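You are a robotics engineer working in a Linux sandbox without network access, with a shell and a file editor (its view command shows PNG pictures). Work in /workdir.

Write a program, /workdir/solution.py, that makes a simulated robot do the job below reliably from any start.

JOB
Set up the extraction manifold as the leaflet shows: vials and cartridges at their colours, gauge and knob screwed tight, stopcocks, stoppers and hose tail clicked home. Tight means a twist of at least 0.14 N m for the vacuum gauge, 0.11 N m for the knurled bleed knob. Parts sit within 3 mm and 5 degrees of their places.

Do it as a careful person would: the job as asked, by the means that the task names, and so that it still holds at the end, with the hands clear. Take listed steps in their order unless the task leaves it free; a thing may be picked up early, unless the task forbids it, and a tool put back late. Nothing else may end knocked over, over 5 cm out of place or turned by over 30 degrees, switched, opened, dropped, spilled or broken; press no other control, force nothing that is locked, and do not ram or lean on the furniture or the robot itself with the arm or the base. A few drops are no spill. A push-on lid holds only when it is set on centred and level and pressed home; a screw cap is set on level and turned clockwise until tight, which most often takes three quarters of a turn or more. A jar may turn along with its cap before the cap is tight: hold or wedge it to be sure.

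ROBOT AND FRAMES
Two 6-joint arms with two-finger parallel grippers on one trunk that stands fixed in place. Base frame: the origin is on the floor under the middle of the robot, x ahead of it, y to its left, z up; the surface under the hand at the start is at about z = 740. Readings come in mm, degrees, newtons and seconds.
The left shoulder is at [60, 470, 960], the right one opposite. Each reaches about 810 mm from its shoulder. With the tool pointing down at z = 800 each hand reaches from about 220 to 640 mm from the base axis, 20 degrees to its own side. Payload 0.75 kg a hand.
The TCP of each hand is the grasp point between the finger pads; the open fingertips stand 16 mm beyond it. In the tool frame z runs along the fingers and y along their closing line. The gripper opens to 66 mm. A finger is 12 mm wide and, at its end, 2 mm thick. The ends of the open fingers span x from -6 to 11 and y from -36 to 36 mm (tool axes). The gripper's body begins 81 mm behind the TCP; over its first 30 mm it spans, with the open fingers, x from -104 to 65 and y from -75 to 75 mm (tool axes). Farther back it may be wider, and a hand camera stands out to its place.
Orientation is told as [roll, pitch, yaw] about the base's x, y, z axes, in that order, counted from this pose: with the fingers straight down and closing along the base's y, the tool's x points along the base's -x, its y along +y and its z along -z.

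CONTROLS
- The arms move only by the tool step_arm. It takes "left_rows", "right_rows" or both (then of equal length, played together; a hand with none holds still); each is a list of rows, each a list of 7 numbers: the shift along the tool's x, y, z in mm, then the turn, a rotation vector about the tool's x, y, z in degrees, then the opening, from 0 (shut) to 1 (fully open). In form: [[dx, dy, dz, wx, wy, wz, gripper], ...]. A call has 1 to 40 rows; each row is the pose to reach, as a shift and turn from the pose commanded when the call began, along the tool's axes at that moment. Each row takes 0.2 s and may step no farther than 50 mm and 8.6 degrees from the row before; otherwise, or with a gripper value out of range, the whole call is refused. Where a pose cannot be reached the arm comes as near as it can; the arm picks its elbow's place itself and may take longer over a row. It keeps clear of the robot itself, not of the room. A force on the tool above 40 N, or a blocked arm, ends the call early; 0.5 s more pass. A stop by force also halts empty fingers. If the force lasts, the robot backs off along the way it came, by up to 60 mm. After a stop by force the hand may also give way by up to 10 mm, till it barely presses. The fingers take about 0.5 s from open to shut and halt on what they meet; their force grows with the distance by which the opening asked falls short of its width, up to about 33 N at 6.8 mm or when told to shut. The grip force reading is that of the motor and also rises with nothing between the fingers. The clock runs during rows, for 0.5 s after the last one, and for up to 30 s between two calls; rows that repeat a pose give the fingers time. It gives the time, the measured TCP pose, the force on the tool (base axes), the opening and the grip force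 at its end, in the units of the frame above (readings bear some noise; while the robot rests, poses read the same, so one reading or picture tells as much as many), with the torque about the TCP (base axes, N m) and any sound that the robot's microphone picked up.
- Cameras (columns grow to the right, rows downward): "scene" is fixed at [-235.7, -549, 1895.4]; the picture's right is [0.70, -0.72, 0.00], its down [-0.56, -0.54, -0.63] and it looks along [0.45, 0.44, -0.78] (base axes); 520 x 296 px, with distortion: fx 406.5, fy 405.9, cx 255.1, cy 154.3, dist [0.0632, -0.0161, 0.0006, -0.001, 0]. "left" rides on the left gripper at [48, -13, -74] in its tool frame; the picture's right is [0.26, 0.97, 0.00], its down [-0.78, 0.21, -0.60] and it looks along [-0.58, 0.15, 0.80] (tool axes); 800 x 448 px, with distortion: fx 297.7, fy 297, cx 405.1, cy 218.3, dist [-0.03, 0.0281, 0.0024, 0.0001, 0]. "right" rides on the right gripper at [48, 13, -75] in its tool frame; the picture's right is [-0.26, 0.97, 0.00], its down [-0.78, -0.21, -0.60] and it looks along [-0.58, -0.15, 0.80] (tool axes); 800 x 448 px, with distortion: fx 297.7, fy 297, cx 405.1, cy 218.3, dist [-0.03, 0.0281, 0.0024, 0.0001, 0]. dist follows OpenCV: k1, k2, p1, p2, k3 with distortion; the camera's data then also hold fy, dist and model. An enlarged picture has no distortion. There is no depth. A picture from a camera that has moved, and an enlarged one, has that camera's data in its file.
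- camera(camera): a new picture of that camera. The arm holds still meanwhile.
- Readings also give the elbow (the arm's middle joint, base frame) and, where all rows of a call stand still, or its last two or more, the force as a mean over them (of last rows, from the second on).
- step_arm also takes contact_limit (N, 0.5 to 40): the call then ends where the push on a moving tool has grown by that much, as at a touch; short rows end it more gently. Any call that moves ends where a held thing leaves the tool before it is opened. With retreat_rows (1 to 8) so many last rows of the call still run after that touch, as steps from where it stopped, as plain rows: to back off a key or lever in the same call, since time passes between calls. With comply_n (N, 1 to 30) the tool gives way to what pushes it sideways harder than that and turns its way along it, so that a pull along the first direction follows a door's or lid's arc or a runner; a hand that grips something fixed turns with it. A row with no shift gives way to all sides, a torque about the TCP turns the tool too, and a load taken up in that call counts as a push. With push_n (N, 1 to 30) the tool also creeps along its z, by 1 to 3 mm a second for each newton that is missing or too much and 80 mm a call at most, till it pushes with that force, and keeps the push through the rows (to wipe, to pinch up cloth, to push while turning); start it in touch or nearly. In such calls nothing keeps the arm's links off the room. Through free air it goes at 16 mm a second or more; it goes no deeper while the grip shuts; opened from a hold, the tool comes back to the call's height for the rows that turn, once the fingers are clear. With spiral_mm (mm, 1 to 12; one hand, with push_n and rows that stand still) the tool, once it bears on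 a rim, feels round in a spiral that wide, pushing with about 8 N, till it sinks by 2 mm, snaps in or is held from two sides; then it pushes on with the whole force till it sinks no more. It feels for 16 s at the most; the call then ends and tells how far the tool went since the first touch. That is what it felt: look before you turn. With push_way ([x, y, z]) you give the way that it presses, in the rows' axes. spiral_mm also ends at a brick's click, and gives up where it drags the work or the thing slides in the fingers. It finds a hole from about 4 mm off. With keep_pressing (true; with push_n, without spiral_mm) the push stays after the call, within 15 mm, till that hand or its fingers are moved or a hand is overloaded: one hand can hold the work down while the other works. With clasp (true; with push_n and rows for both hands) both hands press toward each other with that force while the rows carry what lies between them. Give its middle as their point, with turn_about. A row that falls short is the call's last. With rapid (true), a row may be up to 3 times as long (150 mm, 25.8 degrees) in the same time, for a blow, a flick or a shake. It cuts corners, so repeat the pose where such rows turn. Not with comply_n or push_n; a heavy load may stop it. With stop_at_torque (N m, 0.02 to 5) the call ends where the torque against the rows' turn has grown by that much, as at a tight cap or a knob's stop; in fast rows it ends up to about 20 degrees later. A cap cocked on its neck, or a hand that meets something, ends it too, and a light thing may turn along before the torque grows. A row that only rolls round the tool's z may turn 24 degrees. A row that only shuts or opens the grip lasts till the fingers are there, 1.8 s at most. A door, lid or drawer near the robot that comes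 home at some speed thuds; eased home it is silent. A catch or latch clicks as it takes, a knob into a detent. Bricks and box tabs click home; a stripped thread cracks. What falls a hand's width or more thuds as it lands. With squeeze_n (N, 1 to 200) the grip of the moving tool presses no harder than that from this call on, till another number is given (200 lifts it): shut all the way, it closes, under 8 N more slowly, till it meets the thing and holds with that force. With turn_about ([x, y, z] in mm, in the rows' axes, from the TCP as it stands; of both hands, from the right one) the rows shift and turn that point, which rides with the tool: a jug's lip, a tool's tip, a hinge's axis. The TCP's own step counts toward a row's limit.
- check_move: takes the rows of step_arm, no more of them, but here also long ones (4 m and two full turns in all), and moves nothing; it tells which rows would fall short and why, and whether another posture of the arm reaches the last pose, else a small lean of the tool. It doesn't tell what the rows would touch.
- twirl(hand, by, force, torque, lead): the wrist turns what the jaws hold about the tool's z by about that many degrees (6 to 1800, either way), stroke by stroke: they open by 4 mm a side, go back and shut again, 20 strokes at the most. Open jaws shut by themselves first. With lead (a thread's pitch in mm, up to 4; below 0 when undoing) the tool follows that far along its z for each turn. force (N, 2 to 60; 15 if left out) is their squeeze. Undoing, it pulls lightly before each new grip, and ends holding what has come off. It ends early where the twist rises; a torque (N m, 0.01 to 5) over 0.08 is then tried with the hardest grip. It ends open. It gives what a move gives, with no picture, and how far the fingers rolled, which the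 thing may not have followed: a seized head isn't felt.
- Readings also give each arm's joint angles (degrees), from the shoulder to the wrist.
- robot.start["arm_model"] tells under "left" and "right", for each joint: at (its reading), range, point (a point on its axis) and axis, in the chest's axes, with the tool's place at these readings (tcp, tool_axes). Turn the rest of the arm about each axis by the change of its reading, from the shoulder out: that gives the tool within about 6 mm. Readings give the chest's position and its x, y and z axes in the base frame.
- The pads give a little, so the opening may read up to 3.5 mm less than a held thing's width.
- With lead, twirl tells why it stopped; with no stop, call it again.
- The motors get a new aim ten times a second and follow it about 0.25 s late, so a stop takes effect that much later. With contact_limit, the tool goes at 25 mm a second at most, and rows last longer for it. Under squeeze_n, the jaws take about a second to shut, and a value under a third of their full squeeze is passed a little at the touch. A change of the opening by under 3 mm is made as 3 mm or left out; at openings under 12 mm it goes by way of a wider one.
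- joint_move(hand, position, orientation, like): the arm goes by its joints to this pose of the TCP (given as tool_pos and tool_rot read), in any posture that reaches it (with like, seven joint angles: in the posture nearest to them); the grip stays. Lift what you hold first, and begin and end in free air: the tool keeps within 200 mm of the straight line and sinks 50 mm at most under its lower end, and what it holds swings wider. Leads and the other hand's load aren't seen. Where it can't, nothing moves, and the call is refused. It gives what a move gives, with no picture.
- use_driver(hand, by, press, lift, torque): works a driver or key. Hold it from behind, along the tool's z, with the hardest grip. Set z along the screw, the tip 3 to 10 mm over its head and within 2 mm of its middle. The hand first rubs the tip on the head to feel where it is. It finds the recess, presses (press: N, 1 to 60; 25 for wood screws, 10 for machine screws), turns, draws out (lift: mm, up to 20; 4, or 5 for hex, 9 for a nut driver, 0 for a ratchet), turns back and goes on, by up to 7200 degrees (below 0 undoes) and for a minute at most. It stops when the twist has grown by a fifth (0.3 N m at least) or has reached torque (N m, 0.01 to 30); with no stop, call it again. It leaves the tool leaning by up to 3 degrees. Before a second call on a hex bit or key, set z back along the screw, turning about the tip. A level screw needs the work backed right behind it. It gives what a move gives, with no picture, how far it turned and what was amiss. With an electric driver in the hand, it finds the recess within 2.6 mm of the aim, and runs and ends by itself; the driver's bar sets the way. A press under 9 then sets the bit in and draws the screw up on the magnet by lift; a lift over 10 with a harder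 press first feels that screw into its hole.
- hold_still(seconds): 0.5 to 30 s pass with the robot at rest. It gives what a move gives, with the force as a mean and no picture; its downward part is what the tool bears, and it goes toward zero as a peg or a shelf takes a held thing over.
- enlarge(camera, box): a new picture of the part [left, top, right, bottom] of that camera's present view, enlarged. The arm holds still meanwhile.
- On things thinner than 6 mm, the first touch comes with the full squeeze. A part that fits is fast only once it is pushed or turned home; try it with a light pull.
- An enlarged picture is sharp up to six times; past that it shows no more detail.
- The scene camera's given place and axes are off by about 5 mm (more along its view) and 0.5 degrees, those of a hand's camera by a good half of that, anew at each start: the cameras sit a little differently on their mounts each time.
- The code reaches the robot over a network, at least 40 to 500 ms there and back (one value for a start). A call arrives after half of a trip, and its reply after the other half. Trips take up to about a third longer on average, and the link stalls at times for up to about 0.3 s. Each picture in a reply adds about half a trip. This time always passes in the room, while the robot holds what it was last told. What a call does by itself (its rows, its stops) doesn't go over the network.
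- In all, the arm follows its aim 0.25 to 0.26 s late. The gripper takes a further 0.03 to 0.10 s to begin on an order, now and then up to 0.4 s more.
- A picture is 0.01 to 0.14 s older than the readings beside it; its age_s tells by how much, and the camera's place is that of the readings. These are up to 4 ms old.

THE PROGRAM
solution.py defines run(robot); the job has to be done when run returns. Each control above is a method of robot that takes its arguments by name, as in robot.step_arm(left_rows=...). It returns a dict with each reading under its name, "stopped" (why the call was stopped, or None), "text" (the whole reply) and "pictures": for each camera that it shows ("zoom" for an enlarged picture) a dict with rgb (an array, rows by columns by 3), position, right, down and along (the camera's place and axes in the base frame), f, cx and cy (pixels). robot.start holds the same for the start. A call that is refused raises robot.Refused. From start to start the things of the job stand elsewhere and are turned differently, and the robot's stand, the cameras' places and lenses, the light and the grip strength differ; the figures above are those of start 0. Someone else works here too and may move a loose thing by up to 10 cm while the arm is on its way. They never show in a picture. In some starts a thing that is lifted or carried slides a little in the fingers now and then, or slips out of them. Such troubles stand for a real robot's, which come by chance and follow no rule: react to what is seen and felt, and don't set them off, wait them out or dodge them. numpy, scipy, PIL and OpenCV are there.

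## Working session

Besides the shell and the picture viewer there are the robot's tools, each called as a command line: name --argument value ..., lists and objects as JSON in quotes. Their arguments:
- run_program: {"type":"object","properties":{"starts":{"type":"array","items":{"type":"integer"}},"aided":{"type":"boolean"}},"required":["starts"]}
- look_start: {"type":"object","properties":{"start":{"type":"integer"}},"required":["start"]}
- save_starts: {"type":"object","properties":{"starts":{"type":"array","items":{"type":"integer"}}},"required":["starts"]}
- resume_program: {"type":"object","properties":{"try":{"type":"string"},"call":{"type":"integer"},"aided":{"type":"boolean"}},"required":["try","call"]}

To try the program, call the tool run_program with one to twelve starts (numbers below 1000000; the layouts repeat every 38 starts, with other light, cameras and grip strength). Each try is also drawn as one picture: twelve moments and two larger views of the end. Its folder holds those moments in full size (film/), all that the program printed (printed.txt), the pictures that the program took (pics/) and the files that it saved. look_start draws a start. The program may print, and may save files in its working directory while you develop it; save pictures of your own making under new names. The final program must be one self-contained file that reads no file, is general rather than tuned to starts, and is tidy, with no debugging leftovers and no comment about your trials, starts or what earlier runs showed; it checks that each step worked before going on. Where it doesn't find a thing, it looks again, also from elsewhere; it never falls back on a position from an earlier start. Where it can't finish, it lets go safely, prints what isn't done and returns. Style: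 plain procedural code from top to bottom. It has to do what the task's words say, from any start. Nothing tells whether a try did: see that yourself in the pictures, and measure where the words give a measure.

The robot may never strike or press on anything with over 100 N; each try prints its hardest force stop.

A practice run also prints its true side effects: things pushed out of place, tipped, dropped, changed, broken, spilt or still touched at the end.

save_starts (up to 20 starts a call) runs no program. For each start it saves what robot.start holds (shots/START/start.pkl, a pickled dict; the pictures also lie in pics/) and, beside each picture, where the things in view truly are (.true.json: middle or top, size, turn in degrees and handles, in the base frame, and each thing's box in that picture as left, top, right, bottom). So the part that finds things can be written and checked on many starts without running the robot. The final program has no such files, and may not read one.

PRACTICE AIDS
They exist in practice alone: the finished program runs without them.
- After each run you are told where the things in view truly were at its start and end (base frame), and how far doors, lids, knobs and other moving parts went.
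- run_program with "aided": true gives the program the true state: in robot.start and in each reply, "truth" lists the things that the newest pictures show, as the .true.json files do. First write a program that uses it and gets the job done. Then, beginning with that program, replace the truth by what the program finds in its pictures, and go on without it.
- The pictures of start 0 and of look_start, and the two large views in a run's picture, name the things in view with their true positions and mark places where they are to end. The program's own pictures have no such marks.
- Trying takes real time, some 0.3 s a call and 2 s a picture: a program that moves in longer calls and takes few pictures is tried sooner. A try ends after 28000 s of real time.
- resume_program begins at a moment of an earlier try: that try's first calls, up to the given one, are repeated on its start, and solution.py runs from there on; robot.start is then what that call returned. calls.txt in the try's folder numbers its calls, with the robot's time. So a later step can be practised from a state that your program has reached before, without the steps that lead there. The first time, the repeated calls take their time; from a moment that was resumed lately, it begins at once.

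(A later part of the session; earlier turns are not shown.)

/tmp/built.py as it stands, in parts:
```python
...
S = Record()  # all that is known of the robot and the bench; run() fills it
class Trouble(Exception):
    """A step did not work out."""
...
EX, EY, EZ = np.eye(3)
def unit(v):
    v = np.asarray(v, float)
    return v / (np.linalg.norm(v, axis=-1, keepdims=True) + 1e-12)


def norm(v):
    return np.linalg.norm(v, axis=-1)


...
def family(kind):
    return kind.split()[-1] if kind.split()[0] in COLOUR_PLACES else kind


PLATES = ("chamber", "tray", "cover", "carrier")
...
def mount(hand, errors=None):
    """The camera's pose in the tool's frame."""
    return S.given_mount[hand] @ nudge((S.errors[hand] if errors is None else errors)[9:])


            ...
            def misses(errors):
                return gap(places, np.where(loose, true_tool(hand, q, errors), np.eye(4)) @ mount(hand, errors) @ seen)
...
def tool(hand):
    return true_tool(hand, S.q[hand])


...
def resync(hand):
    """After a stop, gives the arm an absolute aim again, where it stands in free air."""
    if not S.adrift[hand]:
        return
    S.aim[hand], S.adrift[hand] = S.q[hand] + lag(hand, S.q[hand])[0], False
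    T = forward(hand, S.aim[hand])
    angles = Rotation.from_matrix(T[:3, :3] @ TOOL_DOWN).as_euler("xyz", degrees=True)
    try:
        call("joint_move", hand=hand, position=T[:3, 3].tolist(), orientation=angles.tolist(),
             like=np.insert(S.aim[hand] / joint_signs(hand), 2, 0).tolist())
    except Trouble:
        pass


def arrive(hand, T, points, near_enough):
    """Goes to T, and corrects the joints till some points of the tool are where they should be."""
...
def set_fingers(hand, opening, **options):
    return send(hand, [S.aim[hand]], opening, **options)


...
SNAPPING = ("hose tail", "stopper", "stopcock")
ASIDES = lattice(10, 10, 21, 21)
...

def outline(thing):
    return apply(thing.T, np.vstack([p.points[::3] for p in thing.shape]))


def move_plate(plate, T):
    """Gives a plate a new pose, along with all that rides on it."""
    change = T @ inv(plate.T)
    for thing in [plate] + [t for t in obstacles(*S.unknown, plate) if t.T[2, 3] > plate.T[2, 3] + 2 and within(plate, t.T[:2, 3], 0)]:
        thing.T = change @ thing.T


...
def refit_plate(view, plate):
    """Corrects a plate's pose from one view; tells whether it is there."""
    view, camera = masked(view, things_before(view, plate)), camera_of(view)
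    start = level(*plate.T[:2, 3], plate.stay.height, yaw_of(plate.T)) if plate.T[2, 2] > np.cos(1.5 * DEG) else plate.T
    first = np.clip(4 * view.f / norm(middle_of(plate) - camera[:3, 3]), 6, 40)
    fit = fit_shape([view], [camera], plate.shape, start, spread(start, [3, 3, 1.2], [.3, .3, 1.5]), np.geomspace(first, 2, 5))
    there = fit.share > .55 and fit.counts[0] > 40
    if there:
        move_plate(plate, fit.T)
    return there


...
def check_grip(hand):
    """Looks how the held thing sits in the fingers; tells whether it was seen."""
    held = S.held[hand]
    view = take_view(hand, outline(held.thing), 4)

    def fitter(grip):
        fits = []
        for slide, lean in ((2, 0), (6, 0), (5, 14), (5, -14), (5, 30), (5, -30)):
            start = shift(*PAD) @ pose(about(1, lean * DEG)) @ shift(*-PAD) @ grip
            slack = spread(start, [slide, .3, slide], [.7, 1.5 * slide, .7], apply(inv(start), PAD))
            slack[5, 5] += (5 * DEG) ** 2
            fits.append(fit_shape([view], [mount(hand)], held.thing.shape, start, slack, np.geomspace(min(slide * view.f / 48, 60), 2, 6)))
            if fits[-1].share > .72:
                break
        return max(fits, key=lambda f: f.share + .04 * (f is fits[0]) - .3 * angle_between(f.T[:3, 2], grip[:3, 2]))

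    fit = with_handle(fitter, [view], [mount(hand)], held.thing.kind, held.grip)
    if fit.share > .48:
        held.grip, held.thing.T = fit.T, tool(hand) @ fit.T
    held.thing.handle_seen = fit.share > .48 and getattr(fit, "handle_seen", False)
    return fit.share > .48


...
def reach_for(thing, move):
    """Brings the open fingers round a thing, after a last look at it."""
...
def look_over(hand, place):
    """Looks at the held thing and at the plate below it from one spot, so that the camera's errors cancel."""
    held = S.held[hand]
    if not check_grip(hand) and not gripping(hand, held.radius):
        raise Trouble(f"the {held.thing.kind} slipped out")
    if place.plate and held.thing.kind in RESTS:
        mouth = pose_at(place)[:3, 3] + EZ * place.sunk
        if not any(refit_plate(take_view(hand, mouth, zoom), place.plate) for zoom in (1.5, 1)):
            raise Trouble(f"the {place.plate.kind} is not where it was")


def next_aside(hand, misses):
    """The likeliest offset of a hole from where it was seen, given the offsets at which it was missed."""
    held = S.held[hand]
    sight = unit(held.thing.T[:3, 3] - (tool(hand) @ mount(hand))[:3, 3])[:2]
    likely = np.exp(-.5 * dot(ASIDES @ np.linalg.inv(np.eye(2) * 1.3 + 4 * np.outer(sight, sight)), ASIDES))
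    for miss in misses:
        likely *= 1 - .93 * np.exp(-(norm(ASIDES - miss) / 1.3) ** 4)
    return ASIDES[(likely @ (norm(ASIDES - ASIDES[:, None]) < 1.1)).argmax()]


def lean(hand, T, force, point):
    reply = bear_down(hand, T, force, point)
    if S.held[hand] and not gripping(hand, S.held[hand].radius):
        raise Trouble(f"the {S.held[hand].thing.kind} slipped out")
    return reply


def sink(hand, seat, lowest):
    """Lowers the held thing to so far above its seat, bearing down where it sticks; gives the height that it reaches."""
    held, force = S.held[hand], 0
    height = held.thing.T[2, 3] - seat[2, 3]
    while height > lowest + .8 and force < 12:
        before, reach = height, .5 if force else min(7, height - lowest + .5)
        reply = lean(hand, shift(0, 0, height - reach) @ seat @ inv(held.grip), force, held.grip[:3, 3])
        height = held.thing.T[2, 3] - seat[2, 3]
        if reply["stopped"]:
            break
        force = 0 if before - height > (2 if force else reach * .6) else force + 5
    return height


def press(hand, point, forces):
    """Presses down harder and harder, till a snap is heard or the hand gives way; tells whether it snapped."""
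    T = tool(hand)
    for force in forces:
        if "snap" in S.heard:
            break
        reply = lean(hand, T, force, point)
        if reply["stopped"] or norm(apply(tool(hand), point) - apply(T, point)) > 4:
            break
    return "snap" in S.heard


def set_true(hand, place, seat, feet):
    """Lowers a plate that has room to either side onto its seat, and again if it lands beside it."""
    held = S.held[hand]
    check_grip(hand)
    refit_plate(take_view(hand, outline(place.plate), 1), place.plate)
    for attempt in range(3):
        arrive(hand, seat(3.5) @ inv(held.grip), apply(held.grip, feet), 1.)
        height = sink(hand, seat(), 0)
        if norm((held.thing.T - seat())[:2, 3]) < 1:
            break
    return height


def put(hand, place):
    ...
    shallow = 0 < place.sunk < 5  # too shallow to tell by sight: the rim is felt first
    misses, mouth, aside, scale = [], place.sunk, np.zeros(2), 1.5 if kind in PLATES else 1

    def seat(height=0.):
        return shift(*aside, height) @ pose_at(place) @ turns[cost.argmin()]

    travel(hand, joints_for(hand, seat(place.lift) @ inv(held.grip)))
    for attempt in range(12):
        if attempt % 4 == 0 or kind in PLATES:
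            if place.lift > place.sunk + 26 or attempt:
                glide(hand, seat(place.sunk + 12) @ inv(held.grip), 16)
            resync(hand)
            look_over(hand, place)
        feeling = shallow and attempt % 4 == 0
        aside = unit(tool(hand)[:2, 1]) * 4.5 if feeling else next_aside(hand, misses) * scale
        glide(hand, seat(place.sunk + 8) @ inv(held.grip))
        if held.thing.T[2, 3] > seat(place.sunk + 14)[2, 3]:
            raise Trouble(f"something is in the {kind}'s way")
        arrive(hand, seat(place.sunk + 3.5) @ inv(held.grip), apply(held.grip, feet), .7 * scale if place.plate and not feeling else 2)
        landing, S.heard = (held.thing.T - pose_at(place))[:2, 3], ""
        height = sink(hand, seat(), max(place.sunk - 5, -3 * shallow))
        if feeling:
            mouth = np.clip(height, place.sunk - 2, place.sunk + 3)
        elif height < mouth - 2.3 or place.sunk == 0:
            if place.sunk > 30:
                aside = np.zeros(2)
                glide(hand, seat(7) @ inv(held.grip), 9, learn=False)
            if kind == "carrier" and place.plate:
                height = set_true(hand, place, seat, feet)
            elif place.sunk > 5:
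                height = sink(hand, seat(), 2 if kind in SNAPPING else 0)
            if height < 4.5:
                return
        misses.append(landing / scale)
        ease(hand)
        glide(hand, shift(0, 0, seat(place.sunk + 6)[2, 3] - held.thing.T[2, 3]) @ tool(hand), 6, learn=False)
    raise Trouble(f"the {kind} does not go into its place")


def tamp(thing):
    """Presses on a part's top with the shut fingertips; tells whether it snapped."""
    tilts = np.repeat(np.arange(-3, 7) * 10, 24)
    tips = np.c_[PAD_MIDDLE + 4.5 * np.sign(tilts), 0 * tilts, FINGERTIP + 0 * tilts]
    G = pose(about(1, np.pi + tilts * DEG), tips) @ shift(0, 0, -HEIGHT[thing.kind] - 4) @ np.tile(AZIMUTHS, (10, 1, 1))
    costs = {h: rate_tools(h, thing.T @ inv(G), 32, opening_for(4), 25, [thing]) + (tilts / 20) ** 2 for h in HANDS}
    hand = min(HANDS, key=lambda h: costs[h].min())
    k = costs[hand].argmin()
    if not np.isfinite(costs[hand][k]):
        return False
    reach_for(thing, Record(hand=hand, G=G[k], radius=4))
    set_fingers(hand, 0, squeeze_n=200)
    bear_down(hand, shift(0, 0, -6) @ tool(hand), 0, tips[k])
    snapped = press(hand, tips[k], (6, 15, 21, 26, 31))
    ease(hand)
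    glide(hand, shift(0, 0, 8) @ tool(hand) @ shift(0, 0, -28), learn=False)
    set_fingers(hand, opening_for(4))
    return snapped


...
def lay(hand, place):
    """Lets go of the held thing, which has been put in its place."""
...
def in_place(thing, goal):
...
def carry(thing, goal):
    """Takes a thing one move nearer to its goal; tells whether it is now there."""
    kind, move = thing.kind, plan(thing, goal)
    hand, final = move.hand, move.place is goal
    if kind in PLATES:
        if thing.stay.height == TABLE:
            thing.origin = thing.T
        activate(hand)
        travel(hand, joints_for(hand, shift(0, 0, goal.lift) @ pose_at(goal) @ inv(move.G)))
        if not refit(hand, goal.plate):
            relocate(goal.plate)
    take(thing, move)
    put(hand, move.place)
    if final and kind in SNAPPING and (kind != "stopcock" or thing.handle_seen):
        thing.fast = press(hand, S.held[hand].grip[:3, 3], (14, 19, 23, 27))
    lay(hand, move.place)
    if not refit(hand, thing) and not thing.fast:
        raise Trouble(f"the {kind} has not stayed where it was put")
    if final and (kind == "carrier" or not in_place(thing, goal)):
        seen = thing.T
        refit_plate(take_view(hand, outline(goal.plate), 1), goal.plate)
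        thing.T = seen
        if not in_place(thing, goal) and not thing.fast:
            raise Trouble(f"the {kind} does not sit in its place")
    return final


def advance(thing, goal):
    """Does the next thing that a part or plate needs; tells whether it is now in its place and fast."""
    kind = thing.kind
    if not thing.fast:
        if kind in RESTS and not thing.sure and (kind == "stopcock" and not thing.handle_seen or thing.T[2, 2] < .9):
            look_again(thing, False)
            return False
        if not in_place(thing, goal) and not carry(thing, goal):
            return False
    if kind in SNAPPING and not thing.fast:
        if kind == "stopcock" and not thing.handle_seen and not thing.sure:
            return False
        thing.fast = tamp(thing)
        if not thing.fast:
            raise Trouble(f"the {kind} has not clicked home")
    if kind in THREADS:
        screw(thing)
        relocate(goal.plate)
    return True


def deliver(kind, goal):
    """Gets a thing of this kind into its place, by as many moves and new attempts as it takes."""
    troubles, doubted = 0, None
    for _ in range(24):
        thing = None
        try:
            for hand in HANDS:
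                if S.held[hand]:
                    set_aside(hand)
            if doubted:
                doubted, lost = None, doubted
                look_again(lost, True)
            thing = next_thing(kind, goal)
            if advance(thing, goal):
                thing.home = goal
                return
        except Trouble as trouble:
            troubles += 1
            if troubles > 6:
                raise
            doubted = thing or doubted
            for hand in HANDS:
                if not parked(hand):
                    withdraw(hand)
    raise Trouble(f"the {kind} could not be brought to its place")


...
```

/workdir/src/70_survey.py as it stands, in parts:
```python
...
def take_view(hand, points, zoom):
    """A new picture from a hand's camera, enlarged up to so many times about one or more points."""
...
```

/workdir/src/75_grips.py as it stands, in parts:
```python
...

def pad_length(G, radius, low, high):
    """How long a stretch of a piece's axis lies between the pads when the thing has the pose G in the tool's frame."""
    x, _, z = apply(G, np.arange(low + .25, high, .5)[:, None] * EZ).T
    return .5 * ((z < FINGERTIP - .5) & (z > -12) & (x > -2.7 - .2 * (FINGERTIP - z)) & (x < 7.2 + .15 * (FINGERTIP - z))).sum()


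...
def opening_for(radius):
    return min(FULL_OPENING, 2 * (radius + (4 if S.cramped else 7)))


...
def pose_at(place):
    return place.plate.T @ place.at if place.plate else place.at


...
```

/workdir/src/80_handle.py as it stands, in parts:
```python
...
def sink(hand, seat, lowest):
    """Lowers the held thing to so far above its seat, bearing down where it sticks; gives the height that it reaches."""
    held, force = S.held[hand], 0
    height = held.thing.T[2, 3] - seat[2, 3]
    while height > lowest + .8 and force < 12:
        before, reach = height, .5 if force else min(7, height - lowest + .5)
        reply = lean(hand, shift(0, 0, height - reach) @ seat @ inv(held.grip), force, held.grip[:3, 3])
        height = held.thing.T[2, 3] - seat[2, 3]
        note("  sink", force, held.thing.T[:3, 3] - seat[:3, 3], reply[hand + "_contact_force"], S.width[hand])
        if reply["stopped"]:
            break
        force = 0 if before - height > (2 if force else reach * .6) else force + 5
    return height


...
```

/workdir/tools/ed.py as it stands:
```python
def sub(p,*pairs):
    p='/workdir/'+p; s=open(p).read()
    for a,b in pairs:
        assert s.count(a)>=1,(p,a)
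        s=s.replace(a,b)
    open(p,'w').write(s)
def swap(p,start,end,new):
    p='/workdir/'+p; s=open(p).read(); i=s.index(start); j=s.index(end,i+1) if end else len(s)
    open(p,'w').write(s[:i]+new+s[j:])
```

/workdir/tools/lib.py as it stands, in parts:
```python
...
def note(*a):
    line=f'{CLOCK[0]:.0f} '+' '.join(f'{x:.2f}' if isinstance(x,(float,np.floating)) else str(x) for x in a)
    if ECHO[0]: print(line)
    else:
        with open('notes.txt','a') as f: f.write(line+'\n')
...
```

```bash
cd /workdir; cat src/00_head.py src/20_shapes.py; cat tools/mock.py tools/brief.sh tools/nt.sh tools/ed.py
```

```text
"""Sets up the extraction manifold: fittings, carrier, vials, cover, stoppers, stopcocks, cartridges."""
from functools import lru_cache
from types import SimpleNamespace as Record

import cv2
import numpy as np
from scipy.spatial.transform import Rotation

S = Record()  # all that is known of the robot and the bench; run() fills it


class Trouble(Exception):
    """A step did not work out."""




# ------------------------------------------------------------------ the shapes of things

TABLE = 740.
COLOUR_PLACES = {"red": -84., "yellow": -40., "green": 40., "blue": 84.}
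CIRCLE = 1.002 * np.stack([np.cos(np.arange(36) * 10 * DEG), np.sin(np.arange(36) * 10 * DEG)], 1)


def piece(stuff, *layers):
    """A convex piece of one material (None: not looked for), spanned by outlines (n x 2) at heights."""
    points = np.vstack([np.c_[outline, np.full(len(outline), z)] for outline, z in layers])
    least, most = points.min(0), points.max(0)
    return Record(stuff=stuff, points=points, low=least[2], high=most[2], least=least, most=most, middle=(least + most) / 2,
                  half=(most - least) / 2, round=len(layers[0][0]) == len(CIRCLE), solid=most[2] > least[2])


def hollow(outline):
    """A piece that is seen but not touched."""
    outline.solid = False
    return outline


def drum(stuff, *profile, at=(0, 0)):
    """A round piece from pairs of radius and height."""
    return piece(stuff, *[(CIRCLE * radius + at, z) for radius, z in profile])


def oblong(length, width, at=(0, 0), corner=0.):
    signs = np.array([[1, 1], [-1, 1], [-1, -1], [1, -1]])
    if corner == 0:
        return signs * [length / 2, width / 2] + at
    arc = CIRCLE[0:10:3] * corner + [length / 2 - corner, width / 2 - corner]
    return np.vstack([arc * s for s in signs]) + at


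def finger(side, width):
    """One finger of a gripper that is so far open, in the tool's frame: its blade and its knuckle."""
    def layer(x0, x1, y0, y1, z):
        return oblong(x1 - x0, y1 - y0, ((x0 + x1) / 2, side * (width + y0 + y1) / 2)), z
    waist = layer(-21.3, 18, 5, 25.7, -38)
    knuckle = [layer(-26, 21.6 + 12 * np.cos(a), 6, 31, -57 - 12 * np.sin(a)) for a in np.arange(-3, 3) * .5]
    return [piece("black", layer(-2.7, 7.2, -.1, 1.7, 16.5), waist), piece("black", layer(-21.3, 10, 5, 25.7, -38), *knuckle)]


def plate(stuff, length, width, low, high, bevel, corner=0., at=(0, 0)):
    inner, outer = oblong(length - 2 * bevel, width - 2 * bevel, at, corner), oblong(length, width, at, corner)
    return piece(stuff, (inner, low), (outer, low + bevel), (outer, high - bevel), (inner, high))


def colour_squares(length, width, y, z):
    return [piece(colour, (oblong(length, width, (x, y)), z)) for colour, x in COLOUR_PLACES.items()]


def block(length, width, low, high, at=(0, 0), stuff=None):
    return piece(stuff, (oblong(length, width, at), low), (oblong(length, width, at), high))


def lattice(length, width, columns, rows, at=(0, 0), rim=False):
    points = np.stack(np.meshgrid(np.linspace(-.5, .5, columns), np.linspace(-.5, .5, rows)), -1).reshape(-1, 2)
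    return points[(abs(points).max(1) > .49) | (not rim)] * [length, width] + at


PORTS = {colour: (x, 0.) for colour, x in COLOUR_PLACES.items()}
SPARE_PORTS = [(-62., 36.), (62., 36.)]
STUDS = {"gauge": (180.3, 28.2), "knob": (162.3, -32.), "hose tail": (208.3, -32.)}
TRAY_HOLES = [(x, y) for y in (90, 30) for x in (-66, -22, 22, 66)] + [(-66, -30), (-22, -30)]
TRAY_PEGS = [(50, -75), (-66, -88), (-16, -88)]
TRAY_TOP, BLOCK_TOP, RIM, COVER_TOP, COVER_UNDERSIDE, PORT_TOP, CARRIER_TOP = 18., 40., 115., 38., 26., 48., 42.


def spigot(stuff, length):
    return drum(stuff, (1.5, 0), (2.35, .9), (2.35, length))


def cartridge(colour):
    return [drum(colour, (11.2, 44), (11.2, 70)), drum("milky", (3, 10), (11, 12.5), (11, 44)), spigot("milky", 10),
            drum("clear", (11, 70), (11, 83.8)), drum("clear", (13.5, 83.8), (13.5, 85))]


def vial(colour):
    return [drum(colour, (14.3, 43), (14.3, 77)), drum("clear", (14, 0), (14, 43)), drum("clear", (14, 77), (14, 92))]


SHAPES = {
    "chamber": [piece("block", *[(oblong(107.4 - 2 * b, 109.6 - 2 * b, (174.5, 0), 1.5), z) for b, z in ((0, .3), (0, 37.2), (2.9, 40))]),
                *[drum("brass", (3.8, BLOCK_TOP), (3.8, 49.5), (2.5, 50.9), at=STUDS[k]) for k in ("gauge", "knob")],
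                drum("clear", (2.9, BLOCK_TOP), (2.9, 48.5), (1.9, 49.5), at=STUDS["hose tail"]),
                hollow(plate("clear", 240, 110, .5, 114.4, 1.1, 4.5)),
                block(240, 110, 0, 8), *[block(240, 5, 0, RIM, (0, y)) for y in (-52.5, 52.5)],
                *[block(5, 110, 0, RIM, (x, 0)) for x in (-117.5, 117.5)]],
    "cover": [plate("white", 240, 110, COVER_UNDERSIDE, COVER_TOP, 1.8), *colour_squares(26, 24, -36, COVER_TOP + .1),
              drum("black", (11.9, COVER_TOP + .2), (11.9, 61.5), (9.5, 64)),
              *[drum("hole", (2.6, COVER_TOP + 8.7), at=at) for at in [*PORTS.values(), *SPARE_PORTS]],
              *[drum(None, (6, COVER_TOP), (6, PORT_TOP), at=at) for at in [*PORTS.values(), *SPARE_PORTS]],
              block(220, 90, 0, COVER_UNDERSIDE)],
    "carrier": [plate("white", 220, 90, CARRIER_TOP - .8, CARRIER_TOP, .3, 6), *colour_squares(26, 18, -31, CARRIER_TOP + .01),
                drum("pale", (9, CARRIER_TOP + .02), (9, 94), (7, 96)), block(220, 90, 0, CARRIER_TOP)],
    "tray": [plate("tray", 180, 240, 3.6, TRAY_TOP, .1, 8), *[drum("black", (3.05, TRAY_TOP - 1.2), at=at) for at in TRAY_HOLES],
             block(180, 240, 0, 4),
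             *[drum(None, (3, TRAY_TOP), (3, TRAY_TOP + 10), at=at) for at in TRAY_PEGS]],
    "leaflet": [block(420, 297, -1, 0, stuff="pale"), block(420, 297, -70, -1)],
    "stopcock": [drum("milky", (6, 8), (6, 37.3), (5.2, 38.1)), spigot("milky", 8), plate("orange", 5.9, 6, 14.1, 20, .8, at=(0, -8.8)),
                 plate("orange", 4.1, 3.4, 9.05, 27.1, .7, at=(0, -12.28))],
    "stopper": [drum("black", (6.47, 8), (6.47, 24.45), (4.95, 26)), spigot("black", 8)],
    "hose tail": [drum("clear", (7.2, 0), (8, .8), (8, 13.6), (7.2, 14.4)), drum("clear", (4, 14.4), (4, 20.3)),
                  *[drum("clear", (5, z), (3.5, z + 5.9)) for z in (20.3, 26.2, 32.1)]],
    "knob": [drum("brass", (12.2, 12), (13, 12.8), (13, 22.9), (12, 24)), drum("brass", (8.4, 0), (8.95, .55), (8.95, 12))],
    "gauge": [drum("black", (22, 15.6), (22, 35.7), (20.7, 37)), drum("pale", (19.55, 37.01)), drum("brass", (8.1, 0), (8.1, 15.6))],
    **{colour + " cartridge": cartridge(colour) for colour in COLOUR_PLACES},
    **{colour + " vial": vial(colour) for colour in COLOUR_PLACES},
}
LEAFLET_LEAN = about(0, 63 * DEG)
# What the large things look like from above: groups of material, weight, height and points.
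PATTERNS = {
    "chamber": [("block", 1, BLOCK_TOP, lattice(70, 85, 4, 4, (178, 0))),
                ("table", .7, BLOCK_TOP, np.r_[lattice(70, 150, 3, 2, (180, 0)), lattice(0, 80, 1, 3, (248, 0))]),
                ("brass", .4, BLOCK_TOP + 7, [STUDS["gauge"]]), ("brass", .4, BLOCK_TOP + 7, [STUDS["knob"]]),
                ("glass", .3, 60, lattice(180, 60, 4, 2))],
    "cover": [("white", 1, COVER_TOP, lattice(225, 98, 6, 3, rim=True)),
              ("white", -1, COVER_TOP, lattice(270, 140, 6, 3, rim=True)), ("black", .4, 55, [(0, 0)]),
              *[(colour, .4, COVER_TOP, [(x, -36)]) for colour, x in COLOUR_PLACES.items()]],
    "carrier": [("white", 1, CARRIER_TOP, lattice(208, 78, 6, 3, rim=True)),
                ("white", -1, CARRIER_TOP, lattice(245, 115, 6, 3, rim=True)), ("black", -.8, 55, [(0, 0)]),
                *[(colour, .4, CARRIER_TOP, [(x, -31)]) for colour, x in COLOUR_PLACES.items()]],
    "tray": [("tray", 1, TRAY_TOP, lattice(160, 220, 5, 6)), ("table", .7, TRAY_TOP, lattice(215, 275, 5, 6, rim=True))],
    "leaflet": [*[("pale", .25, 132.3 + y * np.sin(63 * DEG), lattice(400, 0, 9, 1, (0, y * np.cos(63 * DEG))))
                  for y in (-138, -70, 30, 138)],
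                ("table", .5, 0, lattice(400, 0, 9, 1, (0, -82))), ("pale", -.4, 30, lattice(450, 0, 2, 1, (0, -52)))],
}


def rest(kind, name, tilt, roll=0., sunk=0.):
    """A way for a part to rest: its pose over the spot below its middle, with its top leaning toward x."""
    R = about(1, tilt * DEG) @ about(2, roll * DEG)
    X = np.vstack([p.points for p in SHAPES[kind]]) @ R.T
    middle = R @ [0, 0, HEIGHT[kind] / 2]
    return Record(name=name, T=pose(R, [-middle[0], -middle[1], -X[:, 2].min() - sunk]), sunk=sunk,
                  round=tilt in (0, 180) and kind != "stopcock")


def family(kind):
    return kind.split()[-1] if kind.split()[0] in COLOUR_PLACES else kind


PLATES = ("chamber", "tray", "cover", "carrier")
HEIGHT = {kind: max(p.high for p in shape) for kind, shape in SHAPES.items()}
STANCES = {
    "vial": [("upright", 0), ("lying", 90)],
    "cartridge": [("upright", 0), ("plugged", 0, 0, 10), ("lying", 88.3), ("inverted", 180)],
    "stopcock": [("plugged", 0, 0, 8), ("lying", 90, 19), ("lying", 90, 161)],
    "stopper": [("plugged", 0, 0, 8), ("lying", 90), ("inverted", 180)],
    "gauge": [("upright", 0), ("inverted", 180), ("leaning", 50), ("lying", 90)],
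    "knob": [("upright", 0), ("inverted", 180), ("lying", 90), ("leaning", 67)],
    "hose tail": [("upright", 0), ("lying", 90), ("leaning", 97)],
}
RESTS = {kind: [rest(kind, *stance) for stance in STANCES[family(kind)]] for kind in SHAPES if family(kind) in STANCES}
PART_COUNTS = {kind: {"stopcock": 4, "stopper": 2}.get(kind, 1) for kind in RESTS}
"""dev: a kinematic stand-in for the robot, to catch plain errors"""
import sys; sys.path.insert(0,'/workdir/tools')
from lib import *
class Mock:
    class Refused(Exception): pass
    def __init__(s,n):
        s.start=pickle.load(open(f'/workdir/shots/{n}/start.pkl','rb')); s.t=0; s.n=0
        s.q={h:joint_reading(s.start,h) for h in HANDS}; s.aim=dict(s.q); s.w={h:66. for h in HANDS}; s.stop={h:0. for h in HANDS}
    def reply(s):
        r=dict(time_s=s.t,stopped=None,text='',pictures={})
        for h in HANDS:
            T=forward(h,s.q[h]); r[h+'_tool_pos']=T[:3,3].round(1); r[h+'_tool_rot']=Rotation.from_matrix(T[:3,:3]@TOOL_DOWN).as_euler('xyz',degrees=True).round(1)
            r[h+'_joint angles']=np.insert(s.q[h]/joint_signs(h),2,0).round(1); r[h+'_width']=s.w[h]; r[h+'_contact_force']=[0,0,0]; r[h+'_torque']=[0,0,.4*(hasattr(s,'thing') and s.thing.kind in THREADS and S.opening[h]==0 and s.thing.turned>2*np.pi*THREADS[s.thing.kind].turns-.3)]; r[h+'_grasp_force']=0
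        return r
    def go(s,h,aim):
        s.aim[h]=aim; sag,fr=lag(h,s.q[h]); s.q[h]=np.clip(s.q[h],aim-sag-fr,aim-sag+fr); s.t+=.2
    def step_arm(s,left_rows=None,right_rows=None,**k):
        text=''
        if 'stop_at_torque' in k and s.thing.turned>2*np.pi*THREADS[s.thing.kind].turns-.3: s.t+=1; return {**s.reply(),'stopped':'torque'}
        for h,rows in(('left',left_rows),('right',right_rows)):
            if rows is None: continue
            assert 1<=len(rows)<=40; T0=forward(h,s.aim[h]); rows=np.array(rows,float); d=np.diff(np.vstack([np.zeros(7),rows]),axis=0)
            assert np.isfinite(rows).all() and norm(d[:,:3]).max()<=50 and norm(d[:,3:6]).max()<=8.6 and 0<=rows[:,6].min() and rows[:,6].max()<=1
            for r in rows:
                a=backward_near(h,T0@nudge(r[:6]*[1,1,1,DEG,DEG,DEG]),s.aim[h])
                if not np.isfinite(a).all(): text='out of reach'; break
                s.go(h,a); s.w[h]=r[6]*66 if r[6]>0 else s.stop[h]
        s.t+=.8; s.n+='stop_at_torque' in k
        return {**s.reply(),'text':text,'stopped':None}
    def joint_move(s,hand,position,orientation,like=None):
        s.go(hand,backward_near(hand,pose(Rotation.from_euler('xyz',orientation,degrees=True).as_matrix()@TOOL_DOWN,position),s.q[hand])); return s.reply()
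    def hold_still(s,seconds): s.t+=seconds; return s.reply()
    def twirl(s,**k): return s.reply()
    def check_move(s,**k): return s.reply()
    def camera(s,camera,name=None,z=1):
        p=dict(s.start['pictures'][camera]); T=forward(camera,s.q[camera])@S.given_mount[camera]; s.t+=.6
        p.update(position=T[:3,3],right=T[:3,0],down=T[:3,1],along=T[:3,2]); return {'pictures':{name or camera:p}}
    def enlarge(s,camera,box):
        assert 0<=box[0]<box[2]<=800 and 0<=box[1]<box[3]<=448,box
        return s.camera(camera,'zoom')
if __name__=='__main__':
    n=int(sys.argv[1]); os.makedirs(f'/tmp/m_start{n}',exist_ok=True); os.chdir(f'/tmp/m_start{n}'); os.system('rm -f notes.txt')
    G={}; exec(compile(open('/workdir/solution.py').read(),'solution.py','exec'),G); m=Mock(n); import lib
    _reach=lib.reach_for
    def reach_for(thing,move): m.thing=thing; m.stop[move.hand]=2*move.radius-1; return _reach(thing,move)
    lib.reach_for=reach_for; _refit=lib.refit; _plate=lib.refit_plate; _insp=lib.inspect; _press=lib.press; _grip=lib.check_grip
    def refit(hand,thing): T=thing.T; _refit(hand,thing); thing.T=T; return True
    def refit_plate(v,p): T=p.T; _plate(v,p); lib.move_plate(p,T); return True
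    def inspect(k,p,e,t=None): _insp(k,p,e,t); return Record(T=t.T,mode=t.mode,rating=1.)
    def press(*a): _press(*a); S.heard='snap'; return True
    def check_grip(h): g=S.held[h].grip; _grip(h); S.held[h].grip=g; S.held[h].thing.handle_seen=True; return True
    lib.refit=refit; lib.refit_plate=refit_plate; lib.inspect=inspect; lib.press=press; lib.check_grip=check_grip
    G['run'](m); print('mock time',round(m.t))
#!/bin/bash
# brief.sh RUN_startN [extra grep pattern]: the main events
grep -e '!!' -e DONE -e 'stopped in' -e 'left the tool' -e 'heard: [^s]' -e '   missed' -e ' plan ' -e '^[0-9]* stroke' -e '^[0-9]* tamp' -e Error ${2:+-e "$2"} /workdir/runs/$1/notes.txt | grep -v 'raise Run' | sed 's/; the commanded pose is now the measured one//; s/stopped in row [0-9]* ([a-z]* hand)://; s/step_arm//; s/ height / h/; s/ grip [0-9.]* take [0-9.]*//; s/direct [0-9.inf]*//; s/ False//; s/array//; s/\.00//; s/  */ /g' | cut -c1-${W:-135} | awk '/^[0-9]* missed/{m=m" "$3; next} {if(m)printf " missed"m";"; m=""; k=$0; sub(/^[0-9]* /,"",k); if(k==last){printf "*"; next}; last=k; if($2=="DONE")print " -> "$1; else printf " %s;",$0} END{print ""}'
#!/bin/bash
awk -v a=$2 -v b=$3 '$1>=a && $1<=b' /workdir/runs/$1/notes.txt | sed 's/  */ /g; s/\[ /[/g; s/; the commanded pose is now the measured one//' | cut -c1-${4:-150}
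def sub(p,*pairs):
    p='/workdir/'+p; s=open(p).read()
    for a,b in pairs:
        assert s.count(a)>=1,(p,a)
        s=s.replace(a,b)
    open(p,'w').write(s)
def swap(p,start,end,new):
    p='/workdir/'+p; s=open(p).read(); i=s.index(start); j=s.index(end,i+1) if end else len(s)
    open(p,'w').write(s[:i]+new+s[j:])
```

```bash
cd /workdir; grep -h -o 'heard: .*' runs/0[12]*/notes.txt | cut -c1-60 | sort | uniq -c; grep -l 'heard:.*pop' runs/*/notes.txt; for f in $(grep -l 'heard:.*pop' runs/02*/notes.txt | head -3); do echo $f; grep -B7 -A4 'heard:.*pop' $f | sed 's/  */ /g' | cut -c1-130 | head -30; done; cat src/70_survey.py | sed -n 1,75p
```

```text
     17 heard: pop
     63 heard: snap
      2 heard: thud
runs/022_start1/notes.txt
runs/022_start3/notes.txt
runs/022_start5/notes.txt
runs/023_start0/notes.txt
runs/023_start14/notes.txt
runs/023_start8/notes.txt
runs/022_start1/notes.txt
1152 arrive [ -0.83 -2.24 -14.28]
1155 arrive [ -0.79 -2.05 -14.27]
1157 arrive [ -0.77 -1.93 -14.12]
1158 sink 0 [ 0.5 1.48 25.51] [-1.4, -6.8, 13.0] 10.30
1160 sink 5 [ 0.3 1.24 25.25] [0.3, 1.3, 16.2] 10.30
1161 sink 10 [ 0.03 0.52 24.07] [-2.9, -10.3, 21.2] 10.30
1161 missed 24.07 [0.77 1.93]
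1162 >> 587 step_arm heard: pop
1168 arrive [ -0.64 -1.78 -12.42]
1170 arrive [ -0.3 -2.42 -12.54]
1172 arrive [ -0.41 -1.81 -12.6 ]
1174 arrive [ -1.13 -3.14 -12.66]
--
1188 arrive [ -0.89 -1.84 -12.27]
1190 arrive [ -0.89 -1.6 -12.38]
1192 arrive [ -0.24 -1.29 -12.19]
1194 sink 0 [ 0.34 1.09 23.64] [-0.4, -9.7, 12.8] 10.30
1195 sink 5 [ 0.14 0.69 23.54] [0.5, -5.4, 15.2] 10.30
1196 sink 10 [ 0.13 0.85 23.45] [0.7, 2.0, 20.7] 10.10
1196 missed 23.45 [-0.26 0.79]
1202 >> 609 step_arm heard: pop
1204 arrive [ -0.55 -1.93 -11.45]
1206 arrive [ -0.83 -2.21 -11.44]
1208 arrive [ -0.61 -1.78 -11.44]
1210 arrive [ -0.48 -1.71 -11.38]
runs/022_start3/notes.txt
792 grip stopcock 6 0.18 107 [-18.11 -0.13 4.66] [ 0.01 -36.99 -0.01]
792 plate cover 0.85 272 [ 0.7 1.95 0.26 -0.03 -0.44 0.43] sd [0.18 0.08 0.13 0.04]
797 arrive [ -0.27 -5.08 -27.46]
800 arrive [ -2.34 -5.33 -27.01]
802 arrive [ -3.96 -5.72 -25.83]
804 >> 411 step_arm heard: snap
804 arrive [ -3.47 -1.39 -19.12]
806 >> 412 step_arm heard: pop
806 sink 0 [-0.43 -1.99 32.28] [-15.5, -15.7, -4.9] 10.20
807 sink 5 [-1.2 -3.27 35.46] [-15.8, -14.4, -5.6] 10.20
809 sink 10 [-0.86 -3.57 32.4 ] [-15.1, -13.9, -1.2] 10.20
810 sink 0 [ 0.76 -0.22 31.91] [16.3, 14.7, 9.0] 10.20
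--
857 sink 10 [-1.5 -1.9 33.07] [-11.7, -11.3, 0.4] 10.20
857 missed 33.07 [1.97 2.86]
865 >> 444 step_arm heard: snap
865 arrive [ -2.06 -3.66 -18.91]
867 arrive [ -1.99 -3.65 -18.91]
869 arrive [ -2.41 -4.01 -18.85]
872 arrive [ -2.17 -3.69 -18.91]
873 >> 448 step_arm heard: pop
873 sink 0 [-0.7 -0.59 32.6 ] [-14.8, -13.7, -4.1] 10.20
874 sink 5 [-1.6 -2.22 33.46] [-14.1, -14.1, -5.3] 10.20
876 sink 10 [-1. -1.4 32.26] [12.8, 13.7, 13.5] 10.20
876 missed 32.26 [2.17 3.69]
--
898 sink 10 [-1.57 -2.4 32.25] [-12.7, -11.7, -0.6] 10.20
898 missed 32.25 [2.51 3.27]
906 >> 467 step_arm heard: snap
906 arrive [ -2.15 -2.53 -19.11]
runs/022_start5/notes.txt
868 sink 5 [2.64 1.69 3.67] [-2.0, -1.1, 9.4] 10.20
869 sink 10 [2.55 1.61 3.37] [6.2, 4.4, 16.1] 10.20
871 press 14 [ 0.72 1.6 -0.52] [0.0, -1.0, 21.0] 10.20
872 press 19 [ 0.62 1.83 -0.72] [-9.9, -10.7, 25.0] 10.20
874 press 23 [ 0.43 1.99 -0.93] [-11.3, -12.4, 29.0] 10.20
875 >> 417 step_arm heard: snap
875 press 27 [ 0.45 0.63 -8.17] [-6.2, -5.8, 32.2] 11.10
877 >> 418 step_arm heard: pop
878 >> 419 step_arm heard: snap
881 refit stopcock 0.39 0.39 125 [-0.34 0.51 -0. ] [ 0.87 -0.45 10.34] [ 0.01 0.01 1. 868.95]
881 off stopcock [ 0. 0. 0. 0. -0. -0.7]
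881 DONE stopcock


# ------------------------------------------------------------------ looking about

PICTURE = np.array([800, 448])
CLEAR_RAY = unit([0, -.42, 1])  # a line of sight, in the camera's frame, that passes well over the fingertips


def take_view(hand, points, zoom):
    """A new picture from a hand's camera, enlarged up to so many times about one or more points."""
    uv = pixels(S.lens[hand], apply(inv(tool(hand) @ mount(hand)), np.atleast_2d(points)))
    zoom = min(zoom, *(.72 * PICTURE / (np.ptp(uv, axis=0) + 1)))
    if zoom < 1.15:
        picture = S.robot.camera(camera=hand)["pictures"][hand]
    else:
        size = PICTURE / zoom
        corner = np.clip((uv.min(0) + uv.max(0) - size) / 2, 0, PICTURE - size)
        picture = S.robot.enlarge(camera=hand, box=np.r_[corner, corner + size].astype(int).tolist())["pictures"]["zoom"]
    return make_view(hand, picture, S.q[hand], S.width[hand])


def viewpoints(hand, point, distances, steepest=50, count=500, but=()):
    """Joint angles from which the camera has a free sight of a point, and the directions that it looks in."""
    slant = steepest * DEG * np.sqrt(S.random.uniform(0, 1, count))
    R = (about(2, S.random.uniform(-np.pi, np.pi, count)) @ about(1, slant) @ about(2, S.random.uniform(-np.pi, np.pi, count))
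         @ TOOL_DOWN @ swing(mount(hand)[:3, :3] @ CLEAR_RAY, EZ))
    sight = R @ mount(hand)[:3, :3] @ CLEAR_RAY
    eye = point - sight * S.random.uniform(*distances, count)[:, None]
    q = joints_for(hand, pose(R, eye - R @ mount(hand)[:3, 3]))
    good = np.flatnonzero((leeway(q) > 4 * DEG) & (abs(q[:, 3]) < 110 * DEG))
    if len(good):
        line = np.linspace(point - 25 * sight[good], eye[good], 30, axis=1)
        good = good[(room_at(hand, q[good]) > 30) & (clearance(line, 0, obstacles(*S.unknown, *but)) > 4)]
    return q[good], sight[good]


def effort(hand, q):
    return (abs(q - S.q[hand]) * [2, 2, 1.5, 1, 1, .7]).max(-1)


def got_to(hand, q):
    try:
        travel(hand, q, dwell=1)
    except Trouble as trouble:
        note("!!", trouble)
        return False
    return True


def view_point(hand, point, distances, zoom, unlike=(), steepest=50, but=(), best=0):
    """Looks at a point from a handy place, in a direction unlike those given. None if the arm can't."""
    q, sight = viewpoints(hand, point, distances, steepest, but=but)
    cost = effort(hand, q) + (5 if best else 1.5) * abs(angle_between(sight, -EZ) - best * DEG)
    for earlier in unlike:
        cost = cost + 8 * np.maximum(40 * DEG - angle_between(sight, earlier), 0)
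    for k in cost.argsort()[:3]:
        if got_to(hand, q[k]):
            view = take_view(hand, point, zoom)
            view.sight = sight[k]
            return view


def table_gain(views):
    """The factors that turn the table's colour in these views into the usual one."""
    colours = []
    for view in views:
        spots = np.c_[lattice(300, 700, 30, 60, (430, 250 * SIDE[view.hand])), np.full(1800, TABLE)]
        uv = pixels(view, apply(inv(camera_of(view)), spots))
        colours.append(sample(view.rgb, uv)[look_up(view.hidden, uv, 1) == 0] + 1.)
    colours = np.vstack(colours)
    colours = colours[colours.sum(1) > np.percentile(colours.sum(1), 35)]
    blueness = colours[:, 2] / colours[:, 0]
    return TABLE_TINT / np.median(colours[blueness > np.percentile(blueness, 45)], 0)
```

```bash
cd /workdir; cat > /tmp/e1.py <<'EOF'
import sys; sys.path.insert(0,'/workdir/tools')
from ed import *
swap('src/80_handle.py','def next_aside','def lean(','''def next_aside(hand, misses):
    """The likeliest offset of a hole from where it was seen, given the points at which the held thing has met its rim."""
    sight = unit(S.held[hand].thing.T[:3, 3] - (tool(hand) @ mount(hand))[:3, 3])
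    draws = S.random.normal(size=(3000, 5))
    holes = (.7 * draws[:, :3] + 1.2 * draws[:, 3:4] * sight) * np.exp(.35 * draws[:, 4:])
    likely = np.ones(len(holes))
    for miss in misses:
        off, height = norm((miss - holes)[:, :2]), (miss - holes)[:, 2]
        likely *= (1 - .93 * np.exp(-(off / 1.3) ** 4)) * (.1 + np.exp(-2 * (height - np.clip(off - 2.4, -2.4, 0)) ** 2))
    return ASIDES[(likely @ (norm(ASIDES - holes[:, None, :2]) < 1.2)).argmax()] * bool(misses)


def last_click():
    """Whether a part was last heard to snap home or to pop loose; empty if neither."""
    return max(("", "snap", "pop"), key=lambda click: S.heard.rfind(click) if click else -1)


''')
sub('src/80_handle.py',
 ('def lean(hand','def lean_on(hand'),('reply = lean(hand','reply = lean_on(hand'),
 ('min(7, height - lowest + .5)','min(5, height - lowest + .5)'),
 ('''        note("  sink", force''','''        held.touch = held.touch if force else held.thing.T
        note("  sink", force'''),
 ('''    held, force = S.held[hand], 0
    height = held.thing.T[2, 3] - seat[2, 3]
''','''    held, force = S.held[hand], 0
    height, held.touch = held.thing.T[2, 3] - seat[2, 3], held.thing.T
'''),
 ('''        if "snap" in S.heard:
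            break''','''        if last_click() == "snap":
            break'''),
 ('''    """Presses down harder and harder, till a snap is heard or the hand gives way; tells whether it snapped."""''','''    """Presses down harder and harder, till a snap is heard or the hand gives way."""'''),
 ('''            break
    return "snap" in S.heard
''','''            break
'''),
 ('''    for attempt in range(3):
        arrive(hand, seat(3.5)''','''    for _ in range(3):
        arrive(hand, seat(3.5)'''),
 ('''        if attempt % 4 == 0 or kind in PLATES:
''','''        feeling = shallow and attempt % 4 == 0
        if feeling or not shallow:
'''),
 ('''        feeling = shallow and attempt % 4 == 0
        aside =''','''        aside ='''),
 ('''        landing, S.heard = (held.thing.T - pose_at(place))[:2, 3], ""
        height = sink(hand, seat(), max(place.sunk - 5, -3 * shallow))
''','''        height = sink(hand, seat(), max(place.sunk - 5, -3 * shallow))
        miss = (held.touch - pose_at(place))[:3, 3]
'''),
 ('''            if kind == "carrier" and place.plate:''','''            if family(kind) == "cartridge" and place.sunk:
                set_fingers(hand, 0, squeeze_n=8)
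            if kind == "carrier" and place.plate:'''),
 ('''            if height < 4.5:
                return
        note("  missed", height, landing)
        misses.append(landing / scale)
''','''            if height < 4.5:
                return
            set_fingers(hand, 0, squeeze_n=200)
        note("  missed", height, miss - mouth * EZ)
        misses.append((miss - mouth * EZ) / scale)
'''),
 ('''    """Presses on a part's top with the shut fingertips; tells whether it snapped."""''','''    """Presses on a part's top with the shut fingertips."""'''),
 ('''        return False
    reach_for(thing, Record(hand=hand, G=G[k], radius=4))''','''        raise Trouble(f"no way to press on the {thing.kind}")
    reach_for(thing, Record(hand=hand, G=G[k], radius=4))'''),
 ('    snapped = press(hand, tips[k]','    press(hand, tips[k]'),
 ('''    set_fingers(hand, opening_for(4))
    return snapped
''','''    set_fingers(hand, opening_for(4))
'''),
 ('''    """Corrects a plate's pose from one view; tells whether it is there."""''','''    """Corrects a plate's pose from one view; tells whether it is there, or gives None if too little of it shows."""'''),
 ('''    there = fit.share > .55 and fit.counts[0] > 40
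    if there:
        move_plate(plate, fit.T)
    return there
''','''    if fit.counts[0] <= 40:
        return None
    if fit.share > .55:
        move_plate(plate, fit.T)
    return bool(fit.share > .55)
'''),
 ('''        if not any(refit_plate(take_view(hand, mouth, zoom), place.plate) for zoom in (1.5, 1)):
''','''        if not refit_plate(take_view(hand, mouth, 1.5), place.plate) and refit_plate(take_view(hand, mouth, 1), place.plate) is False:
'''),
 ('def outline(thing)','def corners(thing)'),('outline(thing)','corners(thing)'),('outline(held.thing)','corners(held.thing)'),('outline(place.plate)','corners(place.plate)'),
)
sub('src/90_job.py',('outline(goal.plate)','corners(goal.plate)'),
 ('''    if final and kind in SNAPPING and (kind != "stopcock" or thing.handle_seen):
        thing.fast = press(hand, S.held[hand].grip[:3, 3], (14, 19, 23, 27))
    lay(hand, move.place)
''','''    if final and (kind in SNAPPING and (kind != "stopcock" or thing.handle_seen) or last_click() == "pop"):
        set_fingers(hand, 0, squeeze_n=200)
        press(hand, S.held[hand].grip[:3, 3], (14, 19, 23, 27))
    lay(hand, move.place)
    thing.fast = final and kind in SNAPPING and last_click() == "snap"
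'''),
 ('''        if not in_place(thing, goal) and not carry(thing, goal):
            return False
''','''        loosened = kind not in SNAPPING and last_click() == "pop"  # the stopcock under it has to be pressed home again
        if (loosened or not in_place(thing, goal)) and not carry(thing, goal):
            return False
'''),
 ('''        thing.fast = tamp(thing)
        if not thing.fast:
            raise Trouble(f"the {kind} has not clicked home")
''','''        tamp(thing)
        thing.fast = last_click() == "snap"
        if not thing.fast:
            raise Trouble(f"the {kind} has not clicked home")
    if family(kind) == "cartridge" and last_click() == "pop":
        raise Trouble(f"the stopcock under the {kind} has come loose")
'''),
 ('''        loosened = kind not in SNAPPING and last_click() == "pop"  # the stopcock under it has to be pressed home again
''','''        loosened = family(kind) == "cartridge" and last_click() == "pop"
'''),
 ('''    troubles, doubted = 0, None
''','''    troubles, doubted, S.heard = 0, None, ""
'''),
 ('''        except Trouble as trouble:
            note("!!", trouble)
            troubles += 1''','''        except Trouble:
            note("!!", sys.exc_info()[1])
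            troubles += 1'''),
)
sub('src/70_survey.py',('''    except Trouble as trouble:
        note("!!", trouble)
        return False''','''    except Trouble:
        note("!!", sys.exc_info()[1])
        return False'''))
sub('src/75_grips.py',('def pad_length(G, radius, low, high)','def pad_length(G, low, high)'),('pad_length(G, radius, low, high)','pad_length(G, low, high)'))
sub('tools/mock.py',("def press(*a): _press(*a); S.heard='snap'; return True","def press(*a): _press(*a); S.heard+='snap'"))
EOF
python /tmp/e1.py; sed -n 1,40p tools/lib.py; grep -n 'S.heard' src/*; python tools/build.py /tmp/built.py
```

```text
"""dev: load the src parts as one namespace"""
import glob, sys, pickle, time, json, os
os.environ.setdefault('OMP_NUM_THREADS','1'); os.environ.setdefault('OPENBLAS_NUM_THREADS','1')
import numpy as np, cv2
np.set_printoptions(precision=2,suppress=True,linewidth=190)
cv2.setNumThreads(1)
NOTES=[]; ECHO=[True]; CLOCK=[0]
def note(*a):
    line=f'{CLOCK[0]:.0f} '+' '.join(f'{x:.2f}' if isinstance(x,(float,np.floating)) else str(x) for x in a)
    if ECHO[0]: print(line)
    else:
        with open('notes.txt','a') as f: f.write(line+'\n')
for _f in sorted(glob.glob('/workdir/src/[0-9]*.py')): exec(compile(open(_f).read(),_f,'exec'),globals())
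def overlay(view,T,shape,im=None,k=1,marks=True,reach=3):
    im=cv2.resize(view.rgb[...,::-1],None,fx=k,fy=k,interpolation=cv2.INTER_CUBIC) if im is None else im
    e=find_edges(view,T,shape,reach); uv=pixels(view,apply(T,e.X))
    for p,t,w in zip(uv,e.target,e.weight):
        good=w>.4 and norm(p-t)<1+view.f/900
        cv2.circle(im,tuple(np.rint(((p+.5)*k-.5)*16).astype(int)),12,(0,255,0) if good else (255,0,255),-1,cv2.LINE_AA,4)
    return im
def crop(view,T,shape,im,k=1,m=15):
    uv=pixels(view,apply(T,np.vstack([p.points for p in shape])))*k
    a=np.maximum(uv.min(0)-m,0).astype(int); b=(uv.max(0)+m).astype(int)
    return im[a[1]:max(b[1],a[1]+1),a[0]:max(b[0],a[0]+1)]
def sheet(ims,cols,w,h,out='/workdir/v/m.png',labels=None):
    rows=(len(ims)+cols-1)//cols; o=np.zeros((rows*h,cols*w,3),np.uint8)
    for k,i in enumerate(ims):
        if i.size==0: continue
        s=min(w/i.shape[1],h/i.shape[0]); i=cv2.resize(i,(max(1,int(i.shape[1]*s)),max(1,int(i.shape[0]*s))),interpolation=cv2.INTER_AREA if s<1 else cv2.INTER_CUBIC)
        r,c=divmod(k,cols); o[r*h:r*h+i.shape[0],c*w:c*w+i.shape[1]]=i
        if labels: cv2.putText(o,str(labels[k]),(c*w+3,r*h+14),0,0.45,(0,255,255),1,cv2.LINE_AA)
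    cv2.imwrite(out,o)
def load_run(run,names=None):
    import ana
    L=pickle.load(open(f'/workdir/runs/{run}/log.pkl','rb')); st=L[0][2]
    S.errors={h:np.zeros(15) for h in HANDS}; S.gain={h:np.ones(3) for h in HANDS}; S.sightings=[]; S.calibrated=False; S.likeness={}; S.shyness=.01
    S.given_mount={h:inv(tool_reading(st,h))@picture_pose(st['pictures'][h]) for h in HANDS}
    V=[]
    for p in ana.pics(run):
        h=p['hand']
src/60_move.py:19:    S.heard += str(reply.get("heard") or "")
src/70_survey.py:235:    S.adrift, S.heard, S.cramped = dict.fromkeys(HANDS, True), "", False
src/80_handle.py:183:    return max(("", "snap", "pop"), key=lambda click: S.heard.rfind(click) if click else -1)
src/90_job.py:202:    troubles, doubted, S.heard = 0, None, ""
unused top: ['EX', 'EY', 'wrap']
shadows backward {'slant'}
unused local outline_marks {'stuff'}
shadows note_sighting {'plate'}
shadows in_steps {'effort'}
shadows viewpoints {'slant'}
shadows settle {'plate'}
shadows record {'plate'}
shadows sight_plate {'plate'}
shadows find_plates {'plate'}
shadows calibrate_arm {'plate'}
shadows recalibrate {'plate'}
shadows place_on {'plate'}
shadows best_move {'deliver', 'take', 'rest'}
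shadows move_plate {'plate'}
shadows refit_plate {'plate'}
shadows relocate {'plate'}
shadows look_again {'plate'}
unread fields: {'shares', 'score'}
/tmp/built.py 2477 lines; longest 147
```

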